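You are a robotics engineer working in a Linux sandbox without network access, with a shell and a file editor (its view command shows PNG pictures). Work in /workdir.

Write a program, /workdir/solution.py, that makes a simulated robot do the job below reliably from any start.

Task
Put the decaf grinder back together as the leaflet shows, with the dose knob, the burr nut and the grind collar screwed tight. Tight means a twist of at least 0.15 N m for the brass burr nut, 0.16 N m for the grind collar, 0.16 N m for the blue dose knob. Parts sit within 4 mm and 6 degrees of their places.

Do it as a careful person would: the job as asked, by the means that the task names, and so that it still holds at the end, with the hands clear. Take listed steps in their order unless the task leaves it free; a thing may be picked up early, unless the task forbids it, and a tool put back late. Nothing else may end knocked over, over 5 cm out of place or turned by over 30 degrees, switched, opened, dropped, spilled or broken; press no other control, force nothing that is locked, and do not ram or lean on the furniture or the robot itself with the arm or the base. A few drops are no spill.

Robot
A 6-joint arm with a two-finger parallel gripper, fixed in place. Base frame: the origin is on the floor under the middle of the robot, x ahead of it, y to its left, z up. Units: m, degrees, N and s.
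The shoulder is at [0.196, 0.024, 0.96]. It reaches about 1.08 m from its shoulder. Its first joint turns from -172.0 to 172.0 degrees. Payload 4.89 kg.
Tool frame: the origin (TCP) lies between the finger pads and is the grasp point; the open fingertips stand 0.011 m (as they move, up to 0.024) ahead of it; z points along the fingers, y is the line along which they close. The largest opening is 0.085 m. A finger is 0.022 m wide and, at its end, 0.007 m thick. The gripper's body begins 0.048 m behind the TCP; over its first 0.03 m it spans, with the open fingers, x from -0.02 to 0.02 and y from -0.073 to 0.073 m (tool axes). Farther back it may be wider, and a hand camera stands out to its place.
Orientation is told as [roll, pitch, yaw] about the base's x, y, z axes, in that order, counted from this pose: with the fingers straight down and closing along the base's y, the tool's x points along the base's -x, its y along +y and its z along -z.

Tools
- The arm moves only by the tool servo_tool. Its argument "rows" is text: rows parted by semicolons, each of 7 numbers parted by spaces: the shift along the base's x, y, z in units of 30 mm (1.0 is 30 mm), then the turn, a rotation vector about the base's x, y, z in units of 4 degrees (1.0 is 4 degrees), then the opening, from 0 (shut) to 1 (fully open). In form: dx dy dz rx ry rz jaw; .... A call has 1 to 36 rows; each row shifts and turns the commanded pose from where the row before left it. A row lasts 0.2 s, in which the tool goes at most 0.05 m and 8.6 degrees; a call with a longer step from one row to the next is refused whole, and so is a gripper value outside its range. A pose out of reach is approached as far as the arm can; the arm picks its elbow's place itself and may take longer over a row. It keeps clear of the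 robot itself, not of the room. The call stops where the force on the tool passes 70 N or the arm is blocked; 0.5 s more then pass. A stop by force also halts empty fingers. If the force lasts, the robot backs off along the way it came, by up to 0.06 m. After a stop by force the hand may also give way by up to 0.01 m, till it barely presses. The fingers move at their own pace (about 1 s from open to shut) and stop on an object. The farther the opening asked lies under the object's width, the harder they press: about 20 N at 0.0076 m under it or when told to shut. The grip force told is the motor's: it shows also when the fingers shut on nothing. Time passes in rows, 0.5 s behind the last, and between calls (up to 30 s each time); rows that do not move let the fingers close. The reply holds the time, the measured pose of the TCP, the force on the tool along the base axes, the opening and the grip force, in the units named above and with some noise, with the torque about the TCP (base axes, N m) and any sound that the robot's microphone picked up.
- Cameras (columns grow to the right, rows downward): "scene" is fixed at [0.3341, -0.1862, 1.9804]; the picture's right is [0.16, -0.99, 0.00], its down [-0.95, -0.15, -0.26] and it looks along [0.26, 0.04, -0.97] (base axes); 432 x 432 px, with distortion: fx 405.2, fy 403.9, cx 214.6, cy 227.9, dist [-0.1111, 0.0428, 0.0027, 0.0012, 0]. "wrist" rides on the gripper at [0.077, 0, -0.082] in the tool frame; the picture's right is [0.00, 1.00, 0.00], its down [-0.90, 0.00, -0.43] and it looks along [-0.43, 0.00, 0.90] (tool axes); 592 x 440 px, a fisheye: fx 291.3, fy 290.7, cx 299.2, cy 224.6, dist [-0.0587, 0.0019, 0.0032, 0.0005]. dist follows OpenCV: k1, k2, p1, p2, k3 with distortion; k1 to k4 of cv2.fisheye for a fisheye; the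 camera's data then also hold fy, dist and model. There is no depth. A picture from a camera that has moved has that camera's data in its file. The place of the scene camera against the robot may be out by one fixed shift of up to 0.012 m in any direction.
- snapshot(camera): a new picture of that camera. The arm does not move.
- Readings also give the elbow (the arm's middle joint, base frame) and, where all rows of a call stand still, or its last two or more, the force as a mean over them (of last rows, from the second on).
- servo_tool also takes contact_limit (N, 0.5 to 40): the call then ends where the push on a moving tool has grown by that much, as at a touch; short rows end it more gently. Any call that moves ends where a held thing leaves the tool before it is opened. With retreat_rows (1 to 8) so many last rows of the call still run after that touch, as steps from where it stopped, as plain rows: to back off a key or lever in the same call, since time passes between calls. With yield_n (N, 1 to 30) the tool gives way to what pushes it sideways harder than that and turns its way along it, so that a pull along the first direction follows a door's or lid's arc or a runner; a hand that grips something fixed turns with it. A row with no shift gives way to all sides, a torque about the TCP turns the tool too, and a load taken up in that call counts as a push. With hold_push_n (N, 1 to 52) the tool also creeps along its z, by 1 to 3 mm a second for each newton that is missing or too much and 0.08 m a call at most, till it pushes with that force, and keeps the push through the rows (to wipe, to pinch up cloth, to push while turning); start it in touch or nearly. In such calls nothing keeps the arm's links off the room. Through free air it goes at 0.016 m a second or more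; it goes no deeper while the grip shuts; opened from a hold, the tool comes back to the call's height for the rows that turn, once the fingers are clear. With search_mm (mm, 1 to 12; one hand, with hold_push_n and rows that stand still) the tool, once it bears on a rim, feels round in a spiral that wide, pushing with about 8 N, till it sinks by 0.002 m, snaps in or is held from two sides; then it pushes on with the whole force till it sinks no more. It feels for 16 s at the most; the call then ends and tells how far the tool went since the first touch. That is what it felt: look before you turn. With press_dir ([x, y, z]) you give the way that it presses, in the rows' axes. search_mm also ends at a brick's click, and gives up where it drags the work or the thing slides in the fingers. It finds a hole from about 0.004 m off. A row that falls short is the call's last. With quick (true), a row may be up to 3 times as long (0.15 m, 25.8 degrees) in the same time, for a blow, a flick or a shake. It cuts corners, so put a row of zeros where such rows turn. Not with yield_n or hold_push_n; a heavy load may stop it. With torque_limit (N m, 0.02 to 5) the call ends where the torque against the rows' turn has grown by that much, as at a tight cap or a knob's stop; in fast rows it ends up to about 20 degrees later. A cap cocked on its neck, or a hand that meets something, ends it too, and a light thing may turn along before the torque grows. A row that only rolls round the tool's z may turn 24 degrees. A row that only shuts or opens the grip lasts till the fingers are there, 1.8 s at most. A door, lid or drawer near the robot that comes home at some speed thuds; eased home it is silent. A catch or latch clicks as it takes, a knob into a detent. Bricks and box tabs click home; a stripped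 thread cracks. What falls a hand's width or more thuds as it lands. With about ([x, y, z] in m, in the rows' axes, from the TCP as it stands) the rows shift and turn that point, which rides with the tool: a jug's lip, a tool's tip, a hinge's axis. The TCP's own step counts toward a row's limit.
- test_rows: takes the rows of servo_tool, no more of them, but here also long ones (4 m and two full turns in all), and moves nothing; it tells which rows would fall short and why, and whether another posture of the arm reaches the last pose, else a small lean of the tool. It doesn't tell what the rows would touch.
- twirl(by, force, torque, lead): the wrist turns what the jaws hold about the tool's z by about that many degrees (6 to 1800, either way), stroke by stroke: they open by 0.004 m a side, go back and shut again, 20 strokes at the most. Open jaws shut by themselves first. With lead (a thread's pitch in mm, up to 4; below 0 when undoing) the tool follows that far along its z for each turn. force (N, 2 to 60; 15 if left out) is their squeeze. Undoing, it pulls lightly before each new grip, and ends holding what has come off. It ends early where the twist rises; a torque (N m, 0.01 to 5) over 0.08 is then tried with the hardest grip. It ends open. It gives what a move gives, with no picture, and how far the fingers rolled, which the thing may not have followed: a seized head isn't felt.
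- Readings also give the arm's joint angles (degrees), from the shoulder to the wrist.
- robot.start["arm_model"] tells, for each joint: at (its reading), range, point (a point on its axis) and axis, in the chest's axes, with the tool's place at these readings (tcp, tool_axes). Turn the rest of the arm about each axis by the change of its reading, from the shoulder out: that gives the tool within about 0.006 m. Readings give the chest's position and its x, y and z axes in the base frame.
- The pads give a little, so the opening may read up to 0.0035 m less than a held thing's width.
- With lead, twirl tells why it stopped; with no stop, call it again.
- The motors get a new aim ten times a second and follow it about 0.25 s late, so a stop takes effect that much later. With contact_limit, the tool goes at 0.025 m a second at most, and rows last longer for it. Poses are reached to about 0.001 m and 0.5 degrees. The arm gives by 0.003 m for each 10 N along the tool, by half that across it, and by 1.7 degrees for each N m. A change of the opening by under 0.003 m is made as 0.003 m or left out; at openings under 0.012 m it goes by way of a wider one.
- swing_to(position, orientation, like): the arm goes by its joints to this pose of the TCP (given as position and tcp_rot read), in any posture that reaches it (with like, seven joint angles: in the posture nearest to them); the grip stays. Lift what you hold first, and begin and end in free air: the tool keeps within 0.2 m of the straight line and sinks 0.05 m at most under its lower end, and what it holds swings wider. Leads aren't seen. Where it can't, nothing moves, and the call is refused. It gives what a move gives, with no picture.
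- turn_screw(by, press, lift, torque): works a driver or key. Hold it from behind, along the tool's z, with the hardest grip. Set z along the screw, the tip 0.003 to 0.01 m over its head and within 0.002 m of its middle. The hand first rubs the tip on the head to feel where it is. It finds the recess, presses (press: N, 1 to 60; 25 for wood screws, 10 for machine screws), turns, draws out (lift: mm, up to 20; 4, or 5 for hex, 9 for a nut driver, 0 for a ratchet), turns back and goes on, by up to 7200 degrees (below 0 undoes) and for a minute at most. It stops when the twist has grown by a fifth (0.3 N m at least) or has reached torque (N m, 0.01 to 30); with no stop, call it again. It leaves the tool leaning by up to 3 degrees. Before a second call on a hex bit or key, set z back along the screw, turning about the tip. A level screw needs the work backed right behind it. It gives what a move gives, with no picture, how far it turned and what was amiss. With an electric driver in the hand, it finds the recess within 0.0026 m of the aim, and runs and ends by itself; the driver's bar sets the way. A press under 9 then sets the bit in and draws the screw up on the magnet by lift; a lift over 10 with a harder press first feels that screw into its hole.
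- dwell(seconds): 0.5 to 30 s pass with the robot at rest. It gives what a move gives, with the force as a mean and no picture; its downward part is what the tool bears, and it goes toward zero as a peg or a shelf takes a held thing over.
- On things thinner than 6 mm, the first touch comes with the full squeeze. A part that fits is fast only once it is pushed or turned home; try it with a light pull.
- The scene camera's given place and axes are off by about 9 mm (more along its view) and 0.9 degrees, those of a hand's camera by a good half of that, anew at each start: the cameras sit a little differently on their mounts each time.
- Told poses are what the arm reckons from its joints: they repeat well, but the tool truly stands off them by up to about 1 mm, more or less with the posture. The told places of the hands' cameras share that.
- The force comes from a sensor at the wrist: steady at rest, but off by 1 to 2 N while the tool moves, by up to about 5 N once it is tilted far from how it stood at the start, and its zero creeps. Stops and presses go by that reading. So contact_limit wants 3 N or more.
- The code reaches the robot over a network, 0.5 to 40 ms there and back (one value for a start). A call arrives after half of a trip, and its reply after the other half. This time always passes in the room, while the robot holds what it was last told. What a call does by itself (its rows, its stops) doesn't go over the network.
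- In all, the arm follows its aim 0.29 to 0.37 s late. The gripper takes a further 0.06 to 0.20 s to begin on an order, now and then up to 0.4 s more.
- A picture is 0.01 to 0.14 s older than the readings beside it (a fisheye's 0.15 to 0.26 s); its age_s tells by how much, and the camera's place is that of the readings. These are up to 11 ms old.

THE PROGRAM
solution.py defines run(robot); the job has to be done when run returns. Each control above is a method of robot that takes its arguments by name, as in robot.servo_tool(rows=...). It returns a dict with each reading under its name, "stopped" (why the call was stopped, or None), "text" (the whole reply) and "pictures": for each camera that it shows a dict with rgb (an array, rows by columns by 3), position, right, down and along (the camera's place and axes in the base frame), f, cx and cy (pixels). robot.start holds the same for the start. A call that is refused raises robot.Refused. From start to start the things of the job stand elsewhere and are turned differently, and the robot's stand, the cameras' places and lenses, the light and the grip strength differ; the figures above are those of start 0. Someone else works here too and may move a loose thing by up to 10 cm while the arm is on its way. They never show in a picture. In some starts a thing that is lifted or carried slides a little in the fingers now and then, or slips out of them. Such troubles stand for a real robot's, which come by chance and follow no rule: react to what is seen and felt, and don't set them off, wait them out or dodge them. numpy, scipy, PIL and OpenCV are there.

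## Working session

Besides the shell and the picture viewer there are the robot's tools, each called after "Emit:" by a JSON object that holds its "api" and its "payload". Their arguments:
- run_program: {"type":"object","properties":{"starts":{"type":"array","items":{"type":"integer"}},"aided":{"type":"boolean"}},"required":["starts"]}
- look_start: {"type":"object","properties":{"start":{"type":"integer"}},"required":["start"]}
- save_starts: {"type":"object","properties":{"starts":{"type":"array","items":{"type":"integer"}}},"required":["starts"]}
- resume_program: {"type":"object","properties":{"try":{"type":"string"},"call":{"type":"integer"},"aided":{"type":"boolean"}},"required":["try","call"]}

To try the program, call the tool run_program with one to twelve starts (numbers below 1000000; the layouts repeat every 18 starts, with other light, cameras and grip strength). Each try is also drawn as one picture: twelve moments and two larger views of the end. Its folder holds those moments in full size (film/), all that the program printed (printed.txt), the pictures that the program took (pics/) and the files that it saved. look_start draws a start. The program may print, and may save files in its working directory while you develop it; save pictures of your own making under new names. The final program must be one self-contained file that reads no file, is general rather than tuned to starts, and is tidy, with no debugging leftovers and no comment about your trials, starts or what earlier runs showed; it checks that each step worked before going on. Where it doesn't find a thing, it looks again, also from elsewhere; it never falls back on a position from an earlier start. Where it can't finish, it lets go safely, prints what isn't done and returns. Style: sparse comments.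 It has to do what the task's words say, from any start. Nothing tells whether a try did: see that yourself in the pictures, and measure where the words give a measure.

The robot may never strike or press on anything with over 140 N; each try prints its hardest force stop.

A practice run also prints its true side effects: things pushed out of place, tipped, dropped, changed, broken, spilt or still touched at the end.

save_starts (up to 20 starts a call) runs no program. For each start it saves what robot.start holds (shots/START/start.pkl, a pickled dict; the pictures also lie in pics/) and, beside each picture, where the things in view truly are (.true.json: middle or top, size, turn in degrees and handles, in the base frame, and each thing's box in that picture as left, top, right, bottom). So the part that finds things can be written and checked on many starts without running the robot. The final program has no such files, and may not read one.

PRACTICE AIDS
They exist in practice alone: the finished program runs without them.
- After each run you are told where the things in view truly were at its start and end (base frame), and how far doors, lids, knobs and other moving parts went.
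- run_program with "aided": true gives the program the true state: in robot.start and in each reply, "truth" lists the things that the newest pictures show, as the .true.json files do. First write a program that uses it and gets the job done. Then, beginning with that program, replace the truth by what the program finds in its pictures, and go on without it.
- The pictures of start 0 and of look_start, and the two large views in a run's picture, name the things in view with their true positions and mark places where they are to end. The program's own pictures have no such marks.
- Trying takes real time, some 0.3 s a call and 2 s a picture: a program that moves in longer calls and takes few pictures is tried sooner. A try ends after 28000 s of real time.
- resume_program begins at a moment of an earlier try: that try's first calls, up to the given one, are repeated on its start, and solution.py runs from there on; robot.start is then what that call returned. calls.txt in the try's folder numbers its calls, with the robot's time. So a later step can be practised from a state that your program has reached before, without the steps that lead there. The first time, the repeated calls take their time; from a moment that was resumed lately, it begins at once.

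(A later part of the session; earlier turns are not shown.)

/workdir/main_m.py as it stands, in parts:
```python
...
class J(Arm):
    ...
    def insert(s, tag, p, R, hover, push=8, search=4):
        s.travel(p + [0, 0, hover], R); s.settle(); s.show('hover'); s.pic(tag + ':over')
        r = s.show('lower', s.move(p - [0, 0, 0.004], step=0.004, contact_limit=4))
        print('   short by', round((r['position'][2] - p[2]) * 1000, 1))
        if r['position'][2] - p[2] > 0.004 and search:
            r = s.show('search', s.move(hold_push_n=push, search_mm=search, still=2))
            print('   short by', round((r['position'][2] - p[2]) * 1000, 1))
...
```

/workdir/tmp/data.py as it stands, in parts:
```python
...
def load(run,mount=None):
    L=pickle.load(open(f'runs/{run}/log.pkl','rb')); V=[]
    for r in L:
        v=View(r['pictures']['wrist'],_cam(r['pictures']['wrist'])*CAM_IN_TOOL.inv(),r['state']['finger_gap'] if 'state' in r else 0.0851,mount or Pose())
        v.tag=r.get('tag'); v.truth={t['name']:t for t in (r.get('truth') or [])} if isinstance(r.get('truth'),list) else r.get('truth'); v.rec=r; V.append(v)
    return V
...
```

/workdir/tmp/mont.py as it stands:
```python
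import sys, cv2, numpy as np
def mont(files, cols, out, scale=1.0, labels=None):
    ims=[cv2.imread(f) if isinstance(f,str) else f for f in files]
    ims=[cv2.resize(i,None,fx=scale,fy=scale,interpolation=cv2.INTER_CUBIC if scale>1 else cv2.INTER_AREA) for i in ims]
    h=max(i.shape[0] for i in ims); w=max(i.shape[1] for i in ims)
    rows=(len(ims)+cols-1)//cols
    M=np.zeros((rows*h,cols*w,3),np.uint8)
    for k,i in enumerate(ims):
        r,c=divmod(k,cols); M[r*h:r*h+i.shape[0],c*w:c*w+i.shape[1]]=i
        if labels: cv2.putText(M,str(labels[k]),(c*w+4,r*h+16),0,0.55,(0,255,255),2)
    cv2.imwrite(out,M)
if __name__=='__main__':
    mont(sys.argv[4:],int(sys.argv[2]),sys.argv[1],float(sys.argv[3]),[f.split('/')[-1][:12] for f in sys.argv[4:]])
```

View /workdir/start0/pics/000_scene.png

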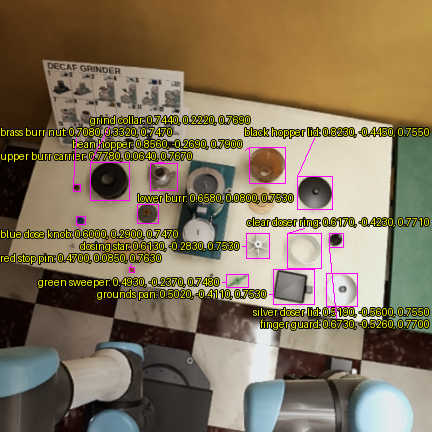

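```bash
cd /workdir && python3 -c "
import json
d=json.load(open('shots/0/pics/000_scene.true.json'))
print(d.keys())
for t in d['things']: print({k:v for k,v in t.items() if k not in ('box',)})
"; cat main_m.py; ls runs/002_start1 runs/002_start1/pics runs/003_start0 runs/003_start0/pics | head -60
```

```text
dict_keys(['time_s', 'things'])
{'name': 'grounds pan', 'centre': [0.502, -0.411, 0.753], 'size': [0.09, 0.114, 0.026], 'yaw': -2.0, 'tilt': 0, 'foot_top_z': [0.74, 0.766]}
{'name': 'dosing star', 'centre': [0.613, -0.283, 0.753], 'size': [0.076, 0.068, 0.026], 'yaw': -106.0, 'tilt': 0, 'foot_top_z': [0.74, 0.766]}
{'name': 'green sweeper', 'centre': [0.493, -0.237, 0.748], 'size': [0.072, 0.022, 0.016], 'yaw': 130.0, 'tilt': 0, 'foot_top_z': [0.74, 0.756]}
{'name': 'clear doser ring', 'centre': [0.617, -0.423, 0.771], 'size': [0.094, 0.094, 0.062], 'yaw': -84.0, 'tilt': 0, 'foot_top_z': [0.74, 0.802]}
{'name': 'silver doser lid', 'centre': [0.519, -0.56, 0.755], 'size': [0.098, 0.098, 0.03], 'yaw': -52.0, 'tilt': 0, 'foot_top_z': [0.74, 0.769]}
{'name': 'lower burr', 'centre': [0.658, 0.08, 0.753], 'size': [0.064, 0.064, 0.026], 'yaw': -67.0, 'tilt': 0, 'foot_top_z': [0.74, 0.766]}
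{'name': 'upper burr carrier', 'centre': [0.778, 0.064, 0.767], 'size': [0.092, 0.084, 0.054], 'yaw': 78.0, 'tilt': 0, 'foot_top_z': [0.74, 0.794]}
{'name': 'red stop pin', 'centre': [0.47, 0.085, 0.763], 'size': [0.014, 0.014, 0.046], 'yaw': -45.0, 'tilt': 0, 'foot_top_z': [0.74, 0.786]}
{'name': 'bean hopper', 'centre': [0.856, -0.269, 0.79], 'size': [0.11, 0.11, 0.1], 'yaw': 113.0, 'tilt': 0, 'foot_top_z': [0.74, 0.84]}
{'name': 'finger guard', 'centre': [0.673, -0.526, 0.77], 'size': [0.04, 0.04, 0.061], 'yaw': 46.0, 'tilt': 0, 'foot_top_z': [0.74, 0.801]}
{'name': 'black hopper lid', 'centre': [0.823, -0.445, 0.755], 'size': [0.114, 0.114, 0.03], 'yaw': -113.0, 'tilt': 0, 'foot_top_z': [0.74, 0.769]}
{'name': 'blue dose knob', 'centre': [0.6, 0.29, 0.747], 'size': [0.025, 0.025, 0.013], 'yaw': -34.0, 'tilt': 0, 'foot_top_z': [0.74, 0.753]}
{'name': 'brass burr nut', 'centre': [0.708, 0.332, 0.747], 'size': [0.021, 0.021, 0.013], 'yaw': -49.0, 'tilt': 0, 'foot_top_z': [0.74, 0.753]}
{'name': 'grind collar', 'centre': [0.744, 0.222, 0.769], 'size': [0.118, 0.118, 0.058], 'yaw': -24.0, 'tilt': 0, 'foot_top_z': [0.74, 0.798]}

TZ = 0.74
def tip(g): return float(np.interp(g, [0, .0124, .0253, .0423, .0591, .085], [.0242, .0244, .0241, .0223, .0192, .0111]))
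class J(Arm):
    def show(s, t, r=None):
        r = r or s.last
        print('%-14s' % t, r['time_s'], np.round((np.array(r['position']) - [0, 0, TZ]) * 1000, 1).tolist(), r['tcp_rot'], 'F', r['ft_force'], 'T', r['ft_torque'], r['finger_gap'], r['gripper_force'], (r['stopped'] or '')[:60],
              [l[:150] for l in r['text'].split('\n') if l.split(':')[0] not in ('time_s', 'position', 'tcp_rot', 'ft_force', 'ft_torque', 'finger_gap', 'gripper_force', 'joint angles', 'elbow', 'chest position', 'chest axes', 'mean force', "joints allow a turn about the tool's z of") and l != r['stopped']])
        return r
    def pic(s, tag):
        s.snap(); s.log[-1]['tag'] = tag; s.log[-1]['state'] = {k: v for k, v in s.last.items() if k != 'truth'}; s.truth = s.log[-1].get('truth')
    def settle(s):
        want = s.p.copy()
        for i in range(4):
            e = want - s.last['position']
            if np.linalg.norm(e[:2]) < 0.0004: break
            s.send([list(e / 0.03) + [0, 0, 0, s.jaw]])
        s.p = want
    def travel(s, p, R, z=1.04):
        z = max(z, p[2])
        s.move([s.p[0], s.p[1], max(z, s.p[2])], still=1); s.move([p[0], p[1], z], R, still=1); s.move(p, still=2)
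    def grip(s, g): s.jaw = g / 0.085; s.send([[0] * 6 + [s.jaw]]); return s.last
    def thing(s, name, near=None):
        T = [t for t in s.truth if t['name'] == name]
        return T[0] if near is None else min(T, key=lambda t: np.linalg.norm(np.array(t['centre'][:2]) - near[:2]))
    def pick(s, tag, p, R, width):
        s.travel(p + [0, 0, 0.05], R); s.grip(min(0.085, width + 0.018)); s.settle(); s.pic(tag + ':pre')
        s.show('down', s.move(p, step=0.005, contact_limit=6)); s.show('grip', s.grip(0))
        s.move(s.p + [0, 0, 0.04], step=0.02, still=2); s.show('lift'); s.pic(tag + ':held')
    def insert(s, tag, p, R, hover, push=8, search=4):
        s.travel(p + [0, 0, hover], R); s.settle(); s.show('hover'); s.pic(tag + ':over')
        r = s.show('lower', s.move(p - [0, 0, 0.004], step=0.004, contact_limit=4))
        print('   short by', round((r['position'][2] - p[2]) * 1000, 1))
        if r['position'][2] - p[2] > 0.004 and search:
            r = s.show('search', s.move(hold_push_n=push, search_mm=search, still=2))
            print('   short by', round((r['position'][2] - p[2]) * 1000, 1))
    def release(s, tag, width):
        s.show('open', s.grip(width + 0.012)); s.move(s.p + [0, 0, 0.06], step=0.02, still=2); s.pic(tag + ':done')
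        print('   TRUE', [(t['centre'], t['yaw'], t['tilt'], t['foot_top_z']) for t in s.truth if t['name'] == tag])

def run(robot):
    a = J(robot); a.truth = robot.start['truth']
    try: job(a, robot)
    finally: pickle.dump(a.log, open('log.pkl', 'wb'))

G = np.array([0.7203, -0.0998, TZ]); D = G - [0.12, 0, 0]
START = {t: None for t in ()}
def simple(a, name, width, tz, seat, hover, yaw=0, yaw2=0, off=(0, 0), off2=(0, 0), screw=None, c=None, **k):
    print('==', name)
    c = c or a.first[name]['centre']
    z = tz + tip(width)
    a.pick(name, np.array([c[0] + off[0], c[1] + off[1], TZ + z]), down(yaw), width)
    a.insert(name, seat + [off2[0], off2[1], z], down(yaw2), hover, **k)
    if screw:
        for i in range(3):
            r = a.r.twirl(by=720, force=20, torque=0.25, lead=screw); a.last = r; a.show('twirl')
            a.p = np.array(r['position']); a.R = rpy_to_R(r['tcp_rot'])
            if r['stopped']: break
    a.release(name, width)

def job(a, robot):
    a.first = {t['name']: t for t in robot.start['truth']}
    print('== pan')
    t = a.first['grounds pan']; h = t['yaw'] + 90; d = np.array([math.cos(math.radians(h)), math.sin(math.radians(h)), 0])
    R = rpy_to_R([0, -25, h]); tp = np.array([*t['centre'][:2], TZ + 0.012]) - d * 0.048
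    a.pick('grounds pan', tp - R[:, 2] * 0.024, R, 0.02)
    R = rpy_to_R([0, -25, 0]); tp = G + [-0.177 - 0.07, 0, 0.012 + 0.019 + 0.012]
    a.travel(tp - R[:, 2] * 0.024, R, 0.95); a.settle(); a.pic('grounds pan:over')
    a.show('lower', a.move(a.p - [0, 0, 0.02], step=0.004, contact_limit=4))
    a.move(a.p + [0, 0, 0.001])
    a.show('slide', a.move(a.p + [0.08, 0, 0], step=0.005, contact_limit=5))
    a.show('open', a.grip(0.035)); a.move(a.p - R[:, 2] * 0.05, step=0.02, still=2); a.pic('grounds pan:done')
    print('   TRUE', a.thing('grounds pan'))
    simple(a, 'dosing star', 0.022, 0.014, D + [0, 0, 0.096], 0.06)
    simple(a, 'green sweeper', 0.022, 0.005, D + [0, 0, 0.122], 0.035, yaw=40, yaw2=0)
    simple(a, 'blue dose knob', 0.025, 0.003, D + [0, 0, 0.138], 0.02, screw=1.0, search=0)
runs/002_start1:
pics

runs/002_start1/pics:
000_scene.json
000_scene.png
000_wrist.json
000_wrist.png

runs/003_start0:
calls.txt
film
film.png
log.pkl
pics
printed.txt
solution.py

runs/003_start0/pics:
000_scene.json
000_scene.png
000_wrist.json
000_wrist.png
004_wrist.json
004_wrist.png
006_wrist.json
006_wrist.png
008_wrist.json
008_wrist.png
010_wrist.json
010_wrist.png
013_wrist.json
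013_wrist.png
015_wrist.json
015_wrist.png
017_wrist.json
017_wrist.png
019_wrist.json
019_wrist.png
022_wrist.json
022_wrist.png
024_wrist.json
024_wrist.png
026_wrist.json
026_wrist.png
028_wrist.json
028_wrist.png
031_wrist.json
031_wrist.png
033_wrist.json
033_wrist.png
035_wrist.json
035_wrist.png
037_wrist.json
037_wrist.png
040_wrist.json
040_wrist.png
042_wrist.json
042_wrist.png
```

```bash
cd /workdir && ls runs/003_start0/pics/*.png | wc -l; ls tmp/*.png pics; cat runs/006_start0/printed.txt | cut -c1-330 | head -70; cat main_leaf.py | head -30
```

```text
20
tmp/a.png
tmp/b.png
tmp/c.png

pics:
== pan
down           12.2 [500.2, -469.4, 33.6] [0.2, -24.9, 88.0] F [0.4, 0.0, 0.5] T [-0.04, 0.05, 0.03] 0.0384 0.0  []
grip           13.4 [500.3, -469.6, 34.4] [0.2, -24.9, 88.1] F [0.9, -0.3, 0.6] T [-0.01, 0.12, 0.05] 0.0221 20.3  []
lift           15.0 [500.4, -469.5, 74.1] [0.2, -24.8, 88.0] F [1.2, 0.4, -1.5] T [-0.03, 0.16, 0.04] 0.0221 19.9  []
lower          26.8 [462.0, -99.5, 45.1] [-0.1, -25.5, -0.2] F [-1.2, 0.4, 1.1] T [-0.09, -0.22, -0.04] 0.0221 19.9  []
slide          28.8 [467.9, -98.8, 45.5] [0.0, -25.0, -0.2] F [0.5, 1.1, -1.5] T [-0.16, 0.06, -0.08] 0.0221 20.2 stopped in row 3: the force on the tool changed by as much a []
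open           29.9 [468.0, -99.7, 45.6] [0.0, -25.0, -0.2] F [0.6, 1.4, -0.5] T [-0.2, 0.04, -0.1] 0.0352 0.2  []
   TRUE {'name': 'grounds pan', 'centre': [0.504, -0.1, 0.764], 'size': [0.09, 0.114, 0.026], 'yaw': -88.0, 'tilt': 13, 'foot_top_z': [0.737, 0.79]}
== dosing star
down           44.5 [612.8, -283.1, 39.0] [-0.1, 0.0, 0.0] F [-0.4, -0.1, -0.3] T [0.01, -0.06, 0.0] 0.0405 0.0  []
grip           45.9 [612.8, -283.1, 39.1] [-0.1, -0.1, 0.0] F [0.2, -0.2, 0.0] T [0.01, 0.02, 0.01] 0.0212 19.7  []
lift           47.5 [612.5, -283.0, 79.0] [-0.1, 0.0, 0.0] F [0.2, -0.5, -1.1] T [0.06, 0.01, -0.03] 0.0212 19.9  []
hover          52.8 [600.5, -99.8, 194.1] [-0.1, -0.1, 0.0] F [-0.4, -0.7, 0.0] T [0.1, -0.08, 0.01] 0.0212 19.4  []
lower          54.2 [600.5, -100.2, 186.0] [-0.1, -0.1, 0.0] F [-0.2, -0.7, -0.9] T [0.09, -0.03, -0.01] 0.0212 19.9 stopped in row 4: the force on the tool changed by as much a []
   short by 51.8
search         65.1 [598.9, -100.4, 133.3] [0.2, -0.6, 0.1] F [0.3, -0.6, 0.2] T [0.12, -0.04, -0.03] 0.0212 19.7 stopped in row 3: it sank and bears again, or is held from t ['the tool went since the first touch: [-0.001, -0.0007, -0.0006]']
   short by -0.9
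open           66.3 [598.9, -100.3, 133.3] [0.2, -0.6, 0.1] F [0.0, -0.6, -0.3] T [0.09, -0.01, -0.02] 0.0336 0.1  []
   TRUE [([0.6, -0.1, 0.848], -105.0, 0, [0.835, 0.861])]
== green sweeper
down           78.1 [493.3, -237.3, 29.7] [-0.1, 0.1, 40.0] F [0.3, -0.5, 0.1] T [0.07, 0.03, 0.0] 0.0396 0.0  []
grip           79.4 [493.3, -237.2, 29.8] [-0.1, 0.1, 40.0] F [0.2, -0.6, 0.4] T [0.08, 0.01, 0.0] 0.0221 19.9  []
lift           81.0 [493.3, -237.0, 69.8] [-0.1, 0.1, 40.0] F [0.5, -0.8, -0.6] T [0.12, 0.06, -0.03] 0.0221 19.9  []
hover          86.7 [600.2, -99.5, 186.4] [0.1, -0.1, -0.2] F [-0.1, -1.0, -0.4] T [0.15, -0.01, 0.0] 0.0221 19.8  []
lower          89.5 [600.5, -99.4, 150.8] [0.1, -0.1, -0.2] F [0.2, -0.6, 0.0] T [0.09, 0.01, 0.0] 0.0221 19.7 stopped in row 10: the force on the tool changed by as much  []
   short by -0.4
open           90.7 [600.5, -99.5, 150.8] [0.1, -0.1, -0.2] F [0.1, -0.7, -0.4] T [0.09, 0.01, -0.01] 0.034 0.0  []
   TRUE [([0.6, -0.099, 0.869], 90.0, 0, [0.861, 0.877])]
== blue dose knob
down           104.0 [599.8, 289.7, 27.7] [-0.1, 0.1, 0.2] F [0.4, -0.6, -0.2] T [0.09, 0.04, 0.0] 0.0432 0.1  []
grip           105.5 [599.8, 289.7, 27.8] [-0.1, 0.1, 0.2] F [0.9, -0.8, -0.1] T [0.12, 0.11, 0.0] 0.0248 19.7  []
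lift           107.1 [600.1, 289.6, 66.9] [-0.1, 0.1, 0.2] F [0.3, -1.2, -1.8] T [0.17, 0.03, -0.04] 0.0248 20.0  []
hover          116.6 [599.9, -99.5, 184.8] [-0.1, 0.1, 0.2] F [-0.2, -0.3, -1.4] T [0.06, -0.03, -0.02] 0.0248 19.4  []
lower          118.3 [599.6, -99.9, 172.4] [-0.3, 0.1, 0.2] F [-0.1, -0.3, 0.6] T [-0.05, 0.01, 0.01] 0.0248 20.0 stopped in row 6: the force on the tool changed by as much a []
   short by 7.3
twirl          159.9 [599.8, -99.8, 169.5] [0.5, -0.4, 179.9] F [0.0, -0.6, 0.0] T [0.09, -0.01, -0.03] 0.038 0.0  ['fingers rolled: 720.0', 'strokes: 5']
twirl          210.4 [600.5, -100.1, 167.0] [-0.3, -0.8, 180.0] F [0.1, 0.1, -0.4] T [0.0, 0.0, 0.0] 0.038 0.0  ['fingers rolled: 720.0', 'strokes: 5']
twirl          261.4 [600.6, -100.1, 165.2] [-0.8, -0.8, -180.0] F [-0.4, -0.9, -0.3] T [0.14, -0.05, -0.01] 0.038 0.1  ['fingers rolled: 720.0', 'strokes: 5']
open           262.2 [600.6, -100.1, 165.2] [-0.8, -0.8, -180.0] F [-1.0, -0.9, -0.4] T [0.13, -0.13, -0.01] 0.038 0.1  []
   TRUE [([0.6, -0.1, 0.883], -36.0, 0, [0.877, 0.89])]

CAM_T = np.array([0.077, 0, -0.082])
def run(robot):
    import os
    print(os.getcwd(), os.listdir('.'))
    a = Arm(robot)
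    R = rpy_to_R([0, -30, 3])
    A = np.array([0.866, 0.446, 0.745]); B = np.array([0.891, 0.016, 0.745]); up = np.array([0.167, 0.008, 0.24])
    n = unit([-0.82, -0.04, 0.57])
    a.move([0.6, 0.2, 1.15], R)
    for j, v in enumerate((0.76, 0.47, 0.18)):
        cols = range(6) if j % 2 == 0 else range(5, -1, -1)
        for i in cols:
            P = A + (B - A) * (i + 0.5) / 6 + up * (v + 0.04)
            c = P + n * 0.16
            r = a.move(c - R @ CAM_T, R, still=2)
            print(j, i, r['position'], r['stopped'])
            a.snap()
    a.move([0.7, 0.1, 1.1], down(0))
    print(a.last['text'])
    pickle.dump(a.log, open('log.pkl', 'wb'))
```

```bash
cd /workdir && python3 - <<'E'
import sys; sys.path.insert(0,'tmp')
import glob,cv2,numpy as np
from mont import mont
fs=sorted(glob.glob('runs/003_start0/pics/*_wrist.png'))[1:]
ims=[]
for f in fs:
    im=cv2.imread(f)[::-1,::-1]
    im=(255*(im/255.)**0.8).astype(np.uint8)
    ims.append(im[110:330,200:400].copy())
order=list(range(6))+list(range(11,5,-1))+list(range(12,18))
mont([ims[i] for i in order],6,'tmp/a.png',1.4)
E
```

```text
(no output)
```

View /workdir/tmp/a.png

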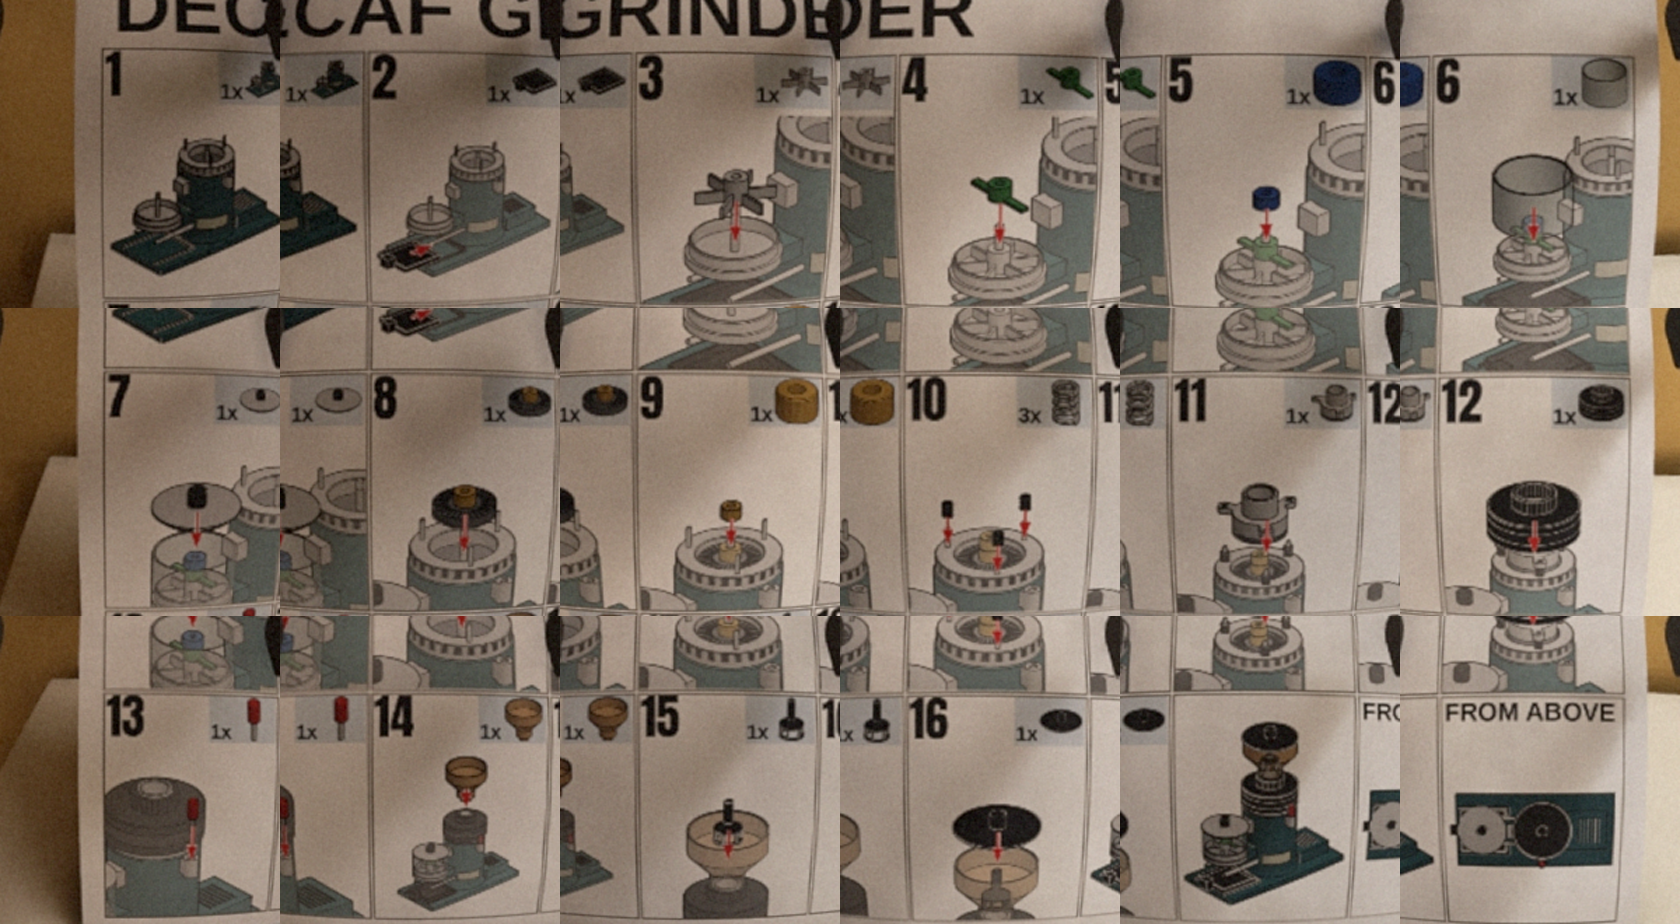

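```bash
cd /workdir && for d in runs/006* runs/007* runs/008*; do echo $d $(stat -c '%y' $d/solution.py $d/log.pkl $d/film.png | cut -c12-19); done; cat runs/008_start0/calls.txt | cut -c1-100 | head -30; tail -5 runs/006_start0/calls.txt | cut -c1-200; python3 - <<'E'
import pickle
s=pickle.load(open('/workdir/shots/0/start.pkl','rb'))
print(s['arm_model']); print([k for k in s])
E
```

```text
runs/006_start0 00:54:29 01:03:26 00:00:00
runs/007_start1 01:21:08 01:22:00 00:00:00
runs/007_start15 01:21:05 01:21:57 00:00:00
runs/007_start6 01:21:08 01:21:59 00:00:00
runs/008_start0 01:32:51 01:33:47 00:00:00
runs/008_start2 01:32:49 01:33:41 00:00:00
runs/008_start3 01:32:47 01:33:39 00:00:00
runs/008_start4 01:32:21 01:33:14 00:00:00
runs/008_start5 01:32:50 01:33:41 00:00:00
runs/008_start7 01:32:23 01:33:19 00:00:00
runs/008_start8 01:32:23 01:33:19 00:00:00
runs/008_start9 01:32:23 01:33:11 00:00:00
1 3.0 s servo_tool
2 3.1 s snapshot
3 6.1 s servo_tool
4 6.1 s snapshot
5 10.9 s servo_tool
6 10.9 s snapshot
7 14.6 s servo_tool
8 14.6 s snapshot
9 18.2 s servo_tool
10 18.3 s snapshot
11 22.3 s servo_tool
12 22.3 s snapshot
13 24.2 s servo_tool
14 24.2 s snapshot
15 26.6 s servo_tool
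16 26.7 s snapshot
17 28.9 s servo_tool
18 28.9 s snapshot
19 31.4 s servo_tool
20 31.4 s snapshot
21 33.8 s servo_tool
22 33.9 s snapshot
23 36.3 s servo_tool
24 36.3 s snapshot
25 38.6 s servo_tool
26 38.6 s snapshot
27 41.0 s servo_tool
28 41.1 s snapshot
87 210.4 s twirl
88 261.4 s twirl
89 262.2 s servo_tool
90 264.0 s servo_tool
91 264.1 s snapshot
{'at': [-79.92, -8.38, 0.0, 87.14, 78.8, 90.01, -79.9], 'range': [[-170.0, 170.0], [-95.0, 112.0], [0.0, 0.0], [2.0, 164.0], [-66.0, 273.0], [-170.0, 170.0], [-175.0, 175.0]], 'point': [[0.06, 0.0, 0.0], [0.1959, 0.0242, 0.0], [0.1959, 0.0242, 0.0], [0.0561, 0.0622, 0.4205], [0.1234, -0.3164, 0.4969], [0.2484, -0.2941, 0.4969], [0.2659, -0.3927, 0.3969]], 'axis': [[0.0, 0.0, 1.0], [0.9846, 0.175, 0.0], [0.0, 0.0, 0.0], [0.9846, 0.175, 0.0], [-0.9846, -0.175, 0.0], [-0.175, 0.9846, -0.0007], [-0.0001, -0.0007, -1.0]], 'slides': [False, False, False, False, False, False, False], 'tcp': [0.2659, -0.3928, 0.2549], 'tool_axes': [[-1.0, 0.0003, 0.0001], [0.0003, 1.0, -0.0007], [-0.0001, -0.0007, -1.0]]}
['stopped', 'text', 'time_s', 'position', 'tcp_rot', 'ft_force', 'ft_torque', 'finger_gap', 'gripper_force', 'joint angles', 'elbow', 'chest position', 'chest axes', 'pictures', 'arm_model']
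```

```bash
cd /workdir && df -h . | tail -1; python3 - <<'E'
import json,glob,pickle
for k in range(18):
    s=pickle.load(open(f'shots/{k}/start.pkl','rb'))
    T=json.load(open(f'shots/{k}/pics/000_scene.true.json'))['things']
    print(k,s['chest position'],s['position'],[(t['name'][-8:],t['foot_top_z'][0],t['tilt']) for t in T if t['foot_top_z'][0]>0.7405 or t['tilt']])
E
cat tmp/d1.py tmp/d3.py
```

```text
/dev/vda        252G  1.8G   80G   3% /
0 [0.0001, -0.0, 0.96] [0.2659, -0.3929, 1.2149] []
1 [0.0001, 0.0002, 0.9599] [0.5818, -0.1394, 1.136] [('stop pin', 0.748, 0), ('n hopper', 0.745, 0)]
2 [-0.0001, -0.0001, 0.96] [0.6098, -0.1953, 1.1184] [('l spring', 0.748, 0), ('n hopper', 0.745, 0)]
3 [0.0001, 0.0001, 0.9599] [0.5597, -0.0302, 1.2092] [('n hopper', 0.745, 0)]
4 [-0.0, -0.0, 0.9598] [0.3893, 0.2739, 1.167] []
5 [0.0002, 0.0001, 0.96] [0.5804, 0.0734, 1.1706] [('n hopper', 0.745, 0)]
6 [0.0002, -0.0, 0.9601] [0.5666, 0.0046, 1.1679] [('n hopper', 0.7, 61)]
7 [-0.0001, -0.0, 0.9602] [0.5392, 0.1507, 1.1668] [('n hopper', 0.745, 0)]
8 [-0.0002, 0.0001, 0.96] [0.4369, 0.3161, 1.142] [('n hopper', 0.745, 0)]
9 [0.0001, 0.0001, 0.9601] [0.4703, -0.3049, 1.1723] [('n hopper', 0.745, 0)]
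10 [0.0001, 0.0001, 0.96] [0.4576, 0.2607, 1.1489] [('n hopper', 0.698, 61)]
11 [-0.0, -0.0, 0.9601] [0.4414, 0.3619, 1.1928] [('n hopper', 0.745, 0)]
12 [0.0, 0.0001, 0.9599] [0.5566, -0.066, 1.2137] []
13 [-0.0, -0.0001, 0.9598] [0.4218, 0.3256, 1.215] [('n hopper', 0.697, 59)]
14 [-0.0001, 0.0002, 0.9601] [0.5357, -0.1662, 1.1236] []
15 [0.0001, -0.0001, 0.9598] [0.4264, -0.3563, 1.1812] []
16 [-0.0002, 0.0, 0.96] [0.5552, -0.0801, 1.1319] []
17 [-0.0001, -0.0002, 0.9602] [0.4952, -0.2269, 1.1733] []
exec(open('tmp/data.py').read())
out=pickle.load(open('tmp/cals.pkl','rb'))
PER={'pan':360,'star':60,'sweeper':180,'carrier':120,'board':360}
for run,(g,m) in out.items():
    if sys.argv[1:] and not any(run.endswith('t'+a) for a in sys.argv[1:]): continue
    V=load(run,m); TP=true_poses(V); V=[v for v in V if v.tag!='over']
    y,x=np.meshgrid(np.arange(0.58,-0.58,-0.02),np.arange(0.14,-0.27,-0.02)); tab=g(np.stack([x,y,0*x],-1)).reshape(-1,3)
    for v in V: v.find_white(tab); v.cache['open']=v.free*(1-v.paint(GRINDER,g))
    sw=Sweep(V,g,(-0.3,0.32),(-0.6,0.6)); print(run)
    for n,S in SHAPES.items():
        t0=time.time(); step=math.degrees(3*MM/S.radius)*1.5
        poses=[Pose((0,0,0),spin(UP,a)) for a in (np.arange(0,PER[n],step) if n in PER else [0])]
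        if n=='hopper': poses+=[Pose((0,0,0),spin(UP,a))*resting(S,60.8) for a in range(0,360,10)]
        C=sw.candidates(S,poses,4); t1=time.time(); o=''
        for s,p in C:
            U=best_views(V,p(S.middle)); p=refine(S,p,U,3*MM); e,t=likeness(S,p,U)
            d=min([norm((q.p-p.p)[:2]) for k,q,_ in TP if k==n] or [9])
            o+=f' | {s:.2f} {e:.2f} {t:.2f} z{(p.p[2]-g.p[2])*1000:5.1f} '+(f'OK{d*1000:4.1f}' if d<0.012 else '      ')
        print(f'{n:10s} {t1-t0:.1f} {time.time()-t1:.1f}',o)
exec(open('tmp/data.py').read())
out=pickle.load(open('tmp/cals.pkl','rb')); S=SHAPES['spring']
for run,(g,m) in out.items():
    V=load(run,m); TP=true_poses(V); V=[v for v in V if v.tag!='over']
    y,x=np.meshgrid(np.arange(0.58,-0.58,-0.02),np.arange(0.14,-0.27,-0.02)); tab=g(np.stack([x,y,0*x],-1)).reshape(-1,3)
    for v in V: v.find_white(tab)
    for n,p,t in TP:
        if n!='spring': continue
        U=best_views(V,np.array(t['centre']),4); t0=time.time()
        a,pa=match_outline(S,'coil',[Pose(p.p)],U); b,pb=match_outline(S,'coil',[Pose(p.p,spin(UP,a))*resting(S,90) for a in range(0,180,15)],U)
        print(run,t['tilt'],round(p.p[2],3),'%.2f %.2f'%(a,b),((pa.p-p.p)*1000).round(1)[:2],((pb(S.middle)-p.p)*1000).round(1)[:2],round(heading(pb.axis)),round(time.time()-t0,2))
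```

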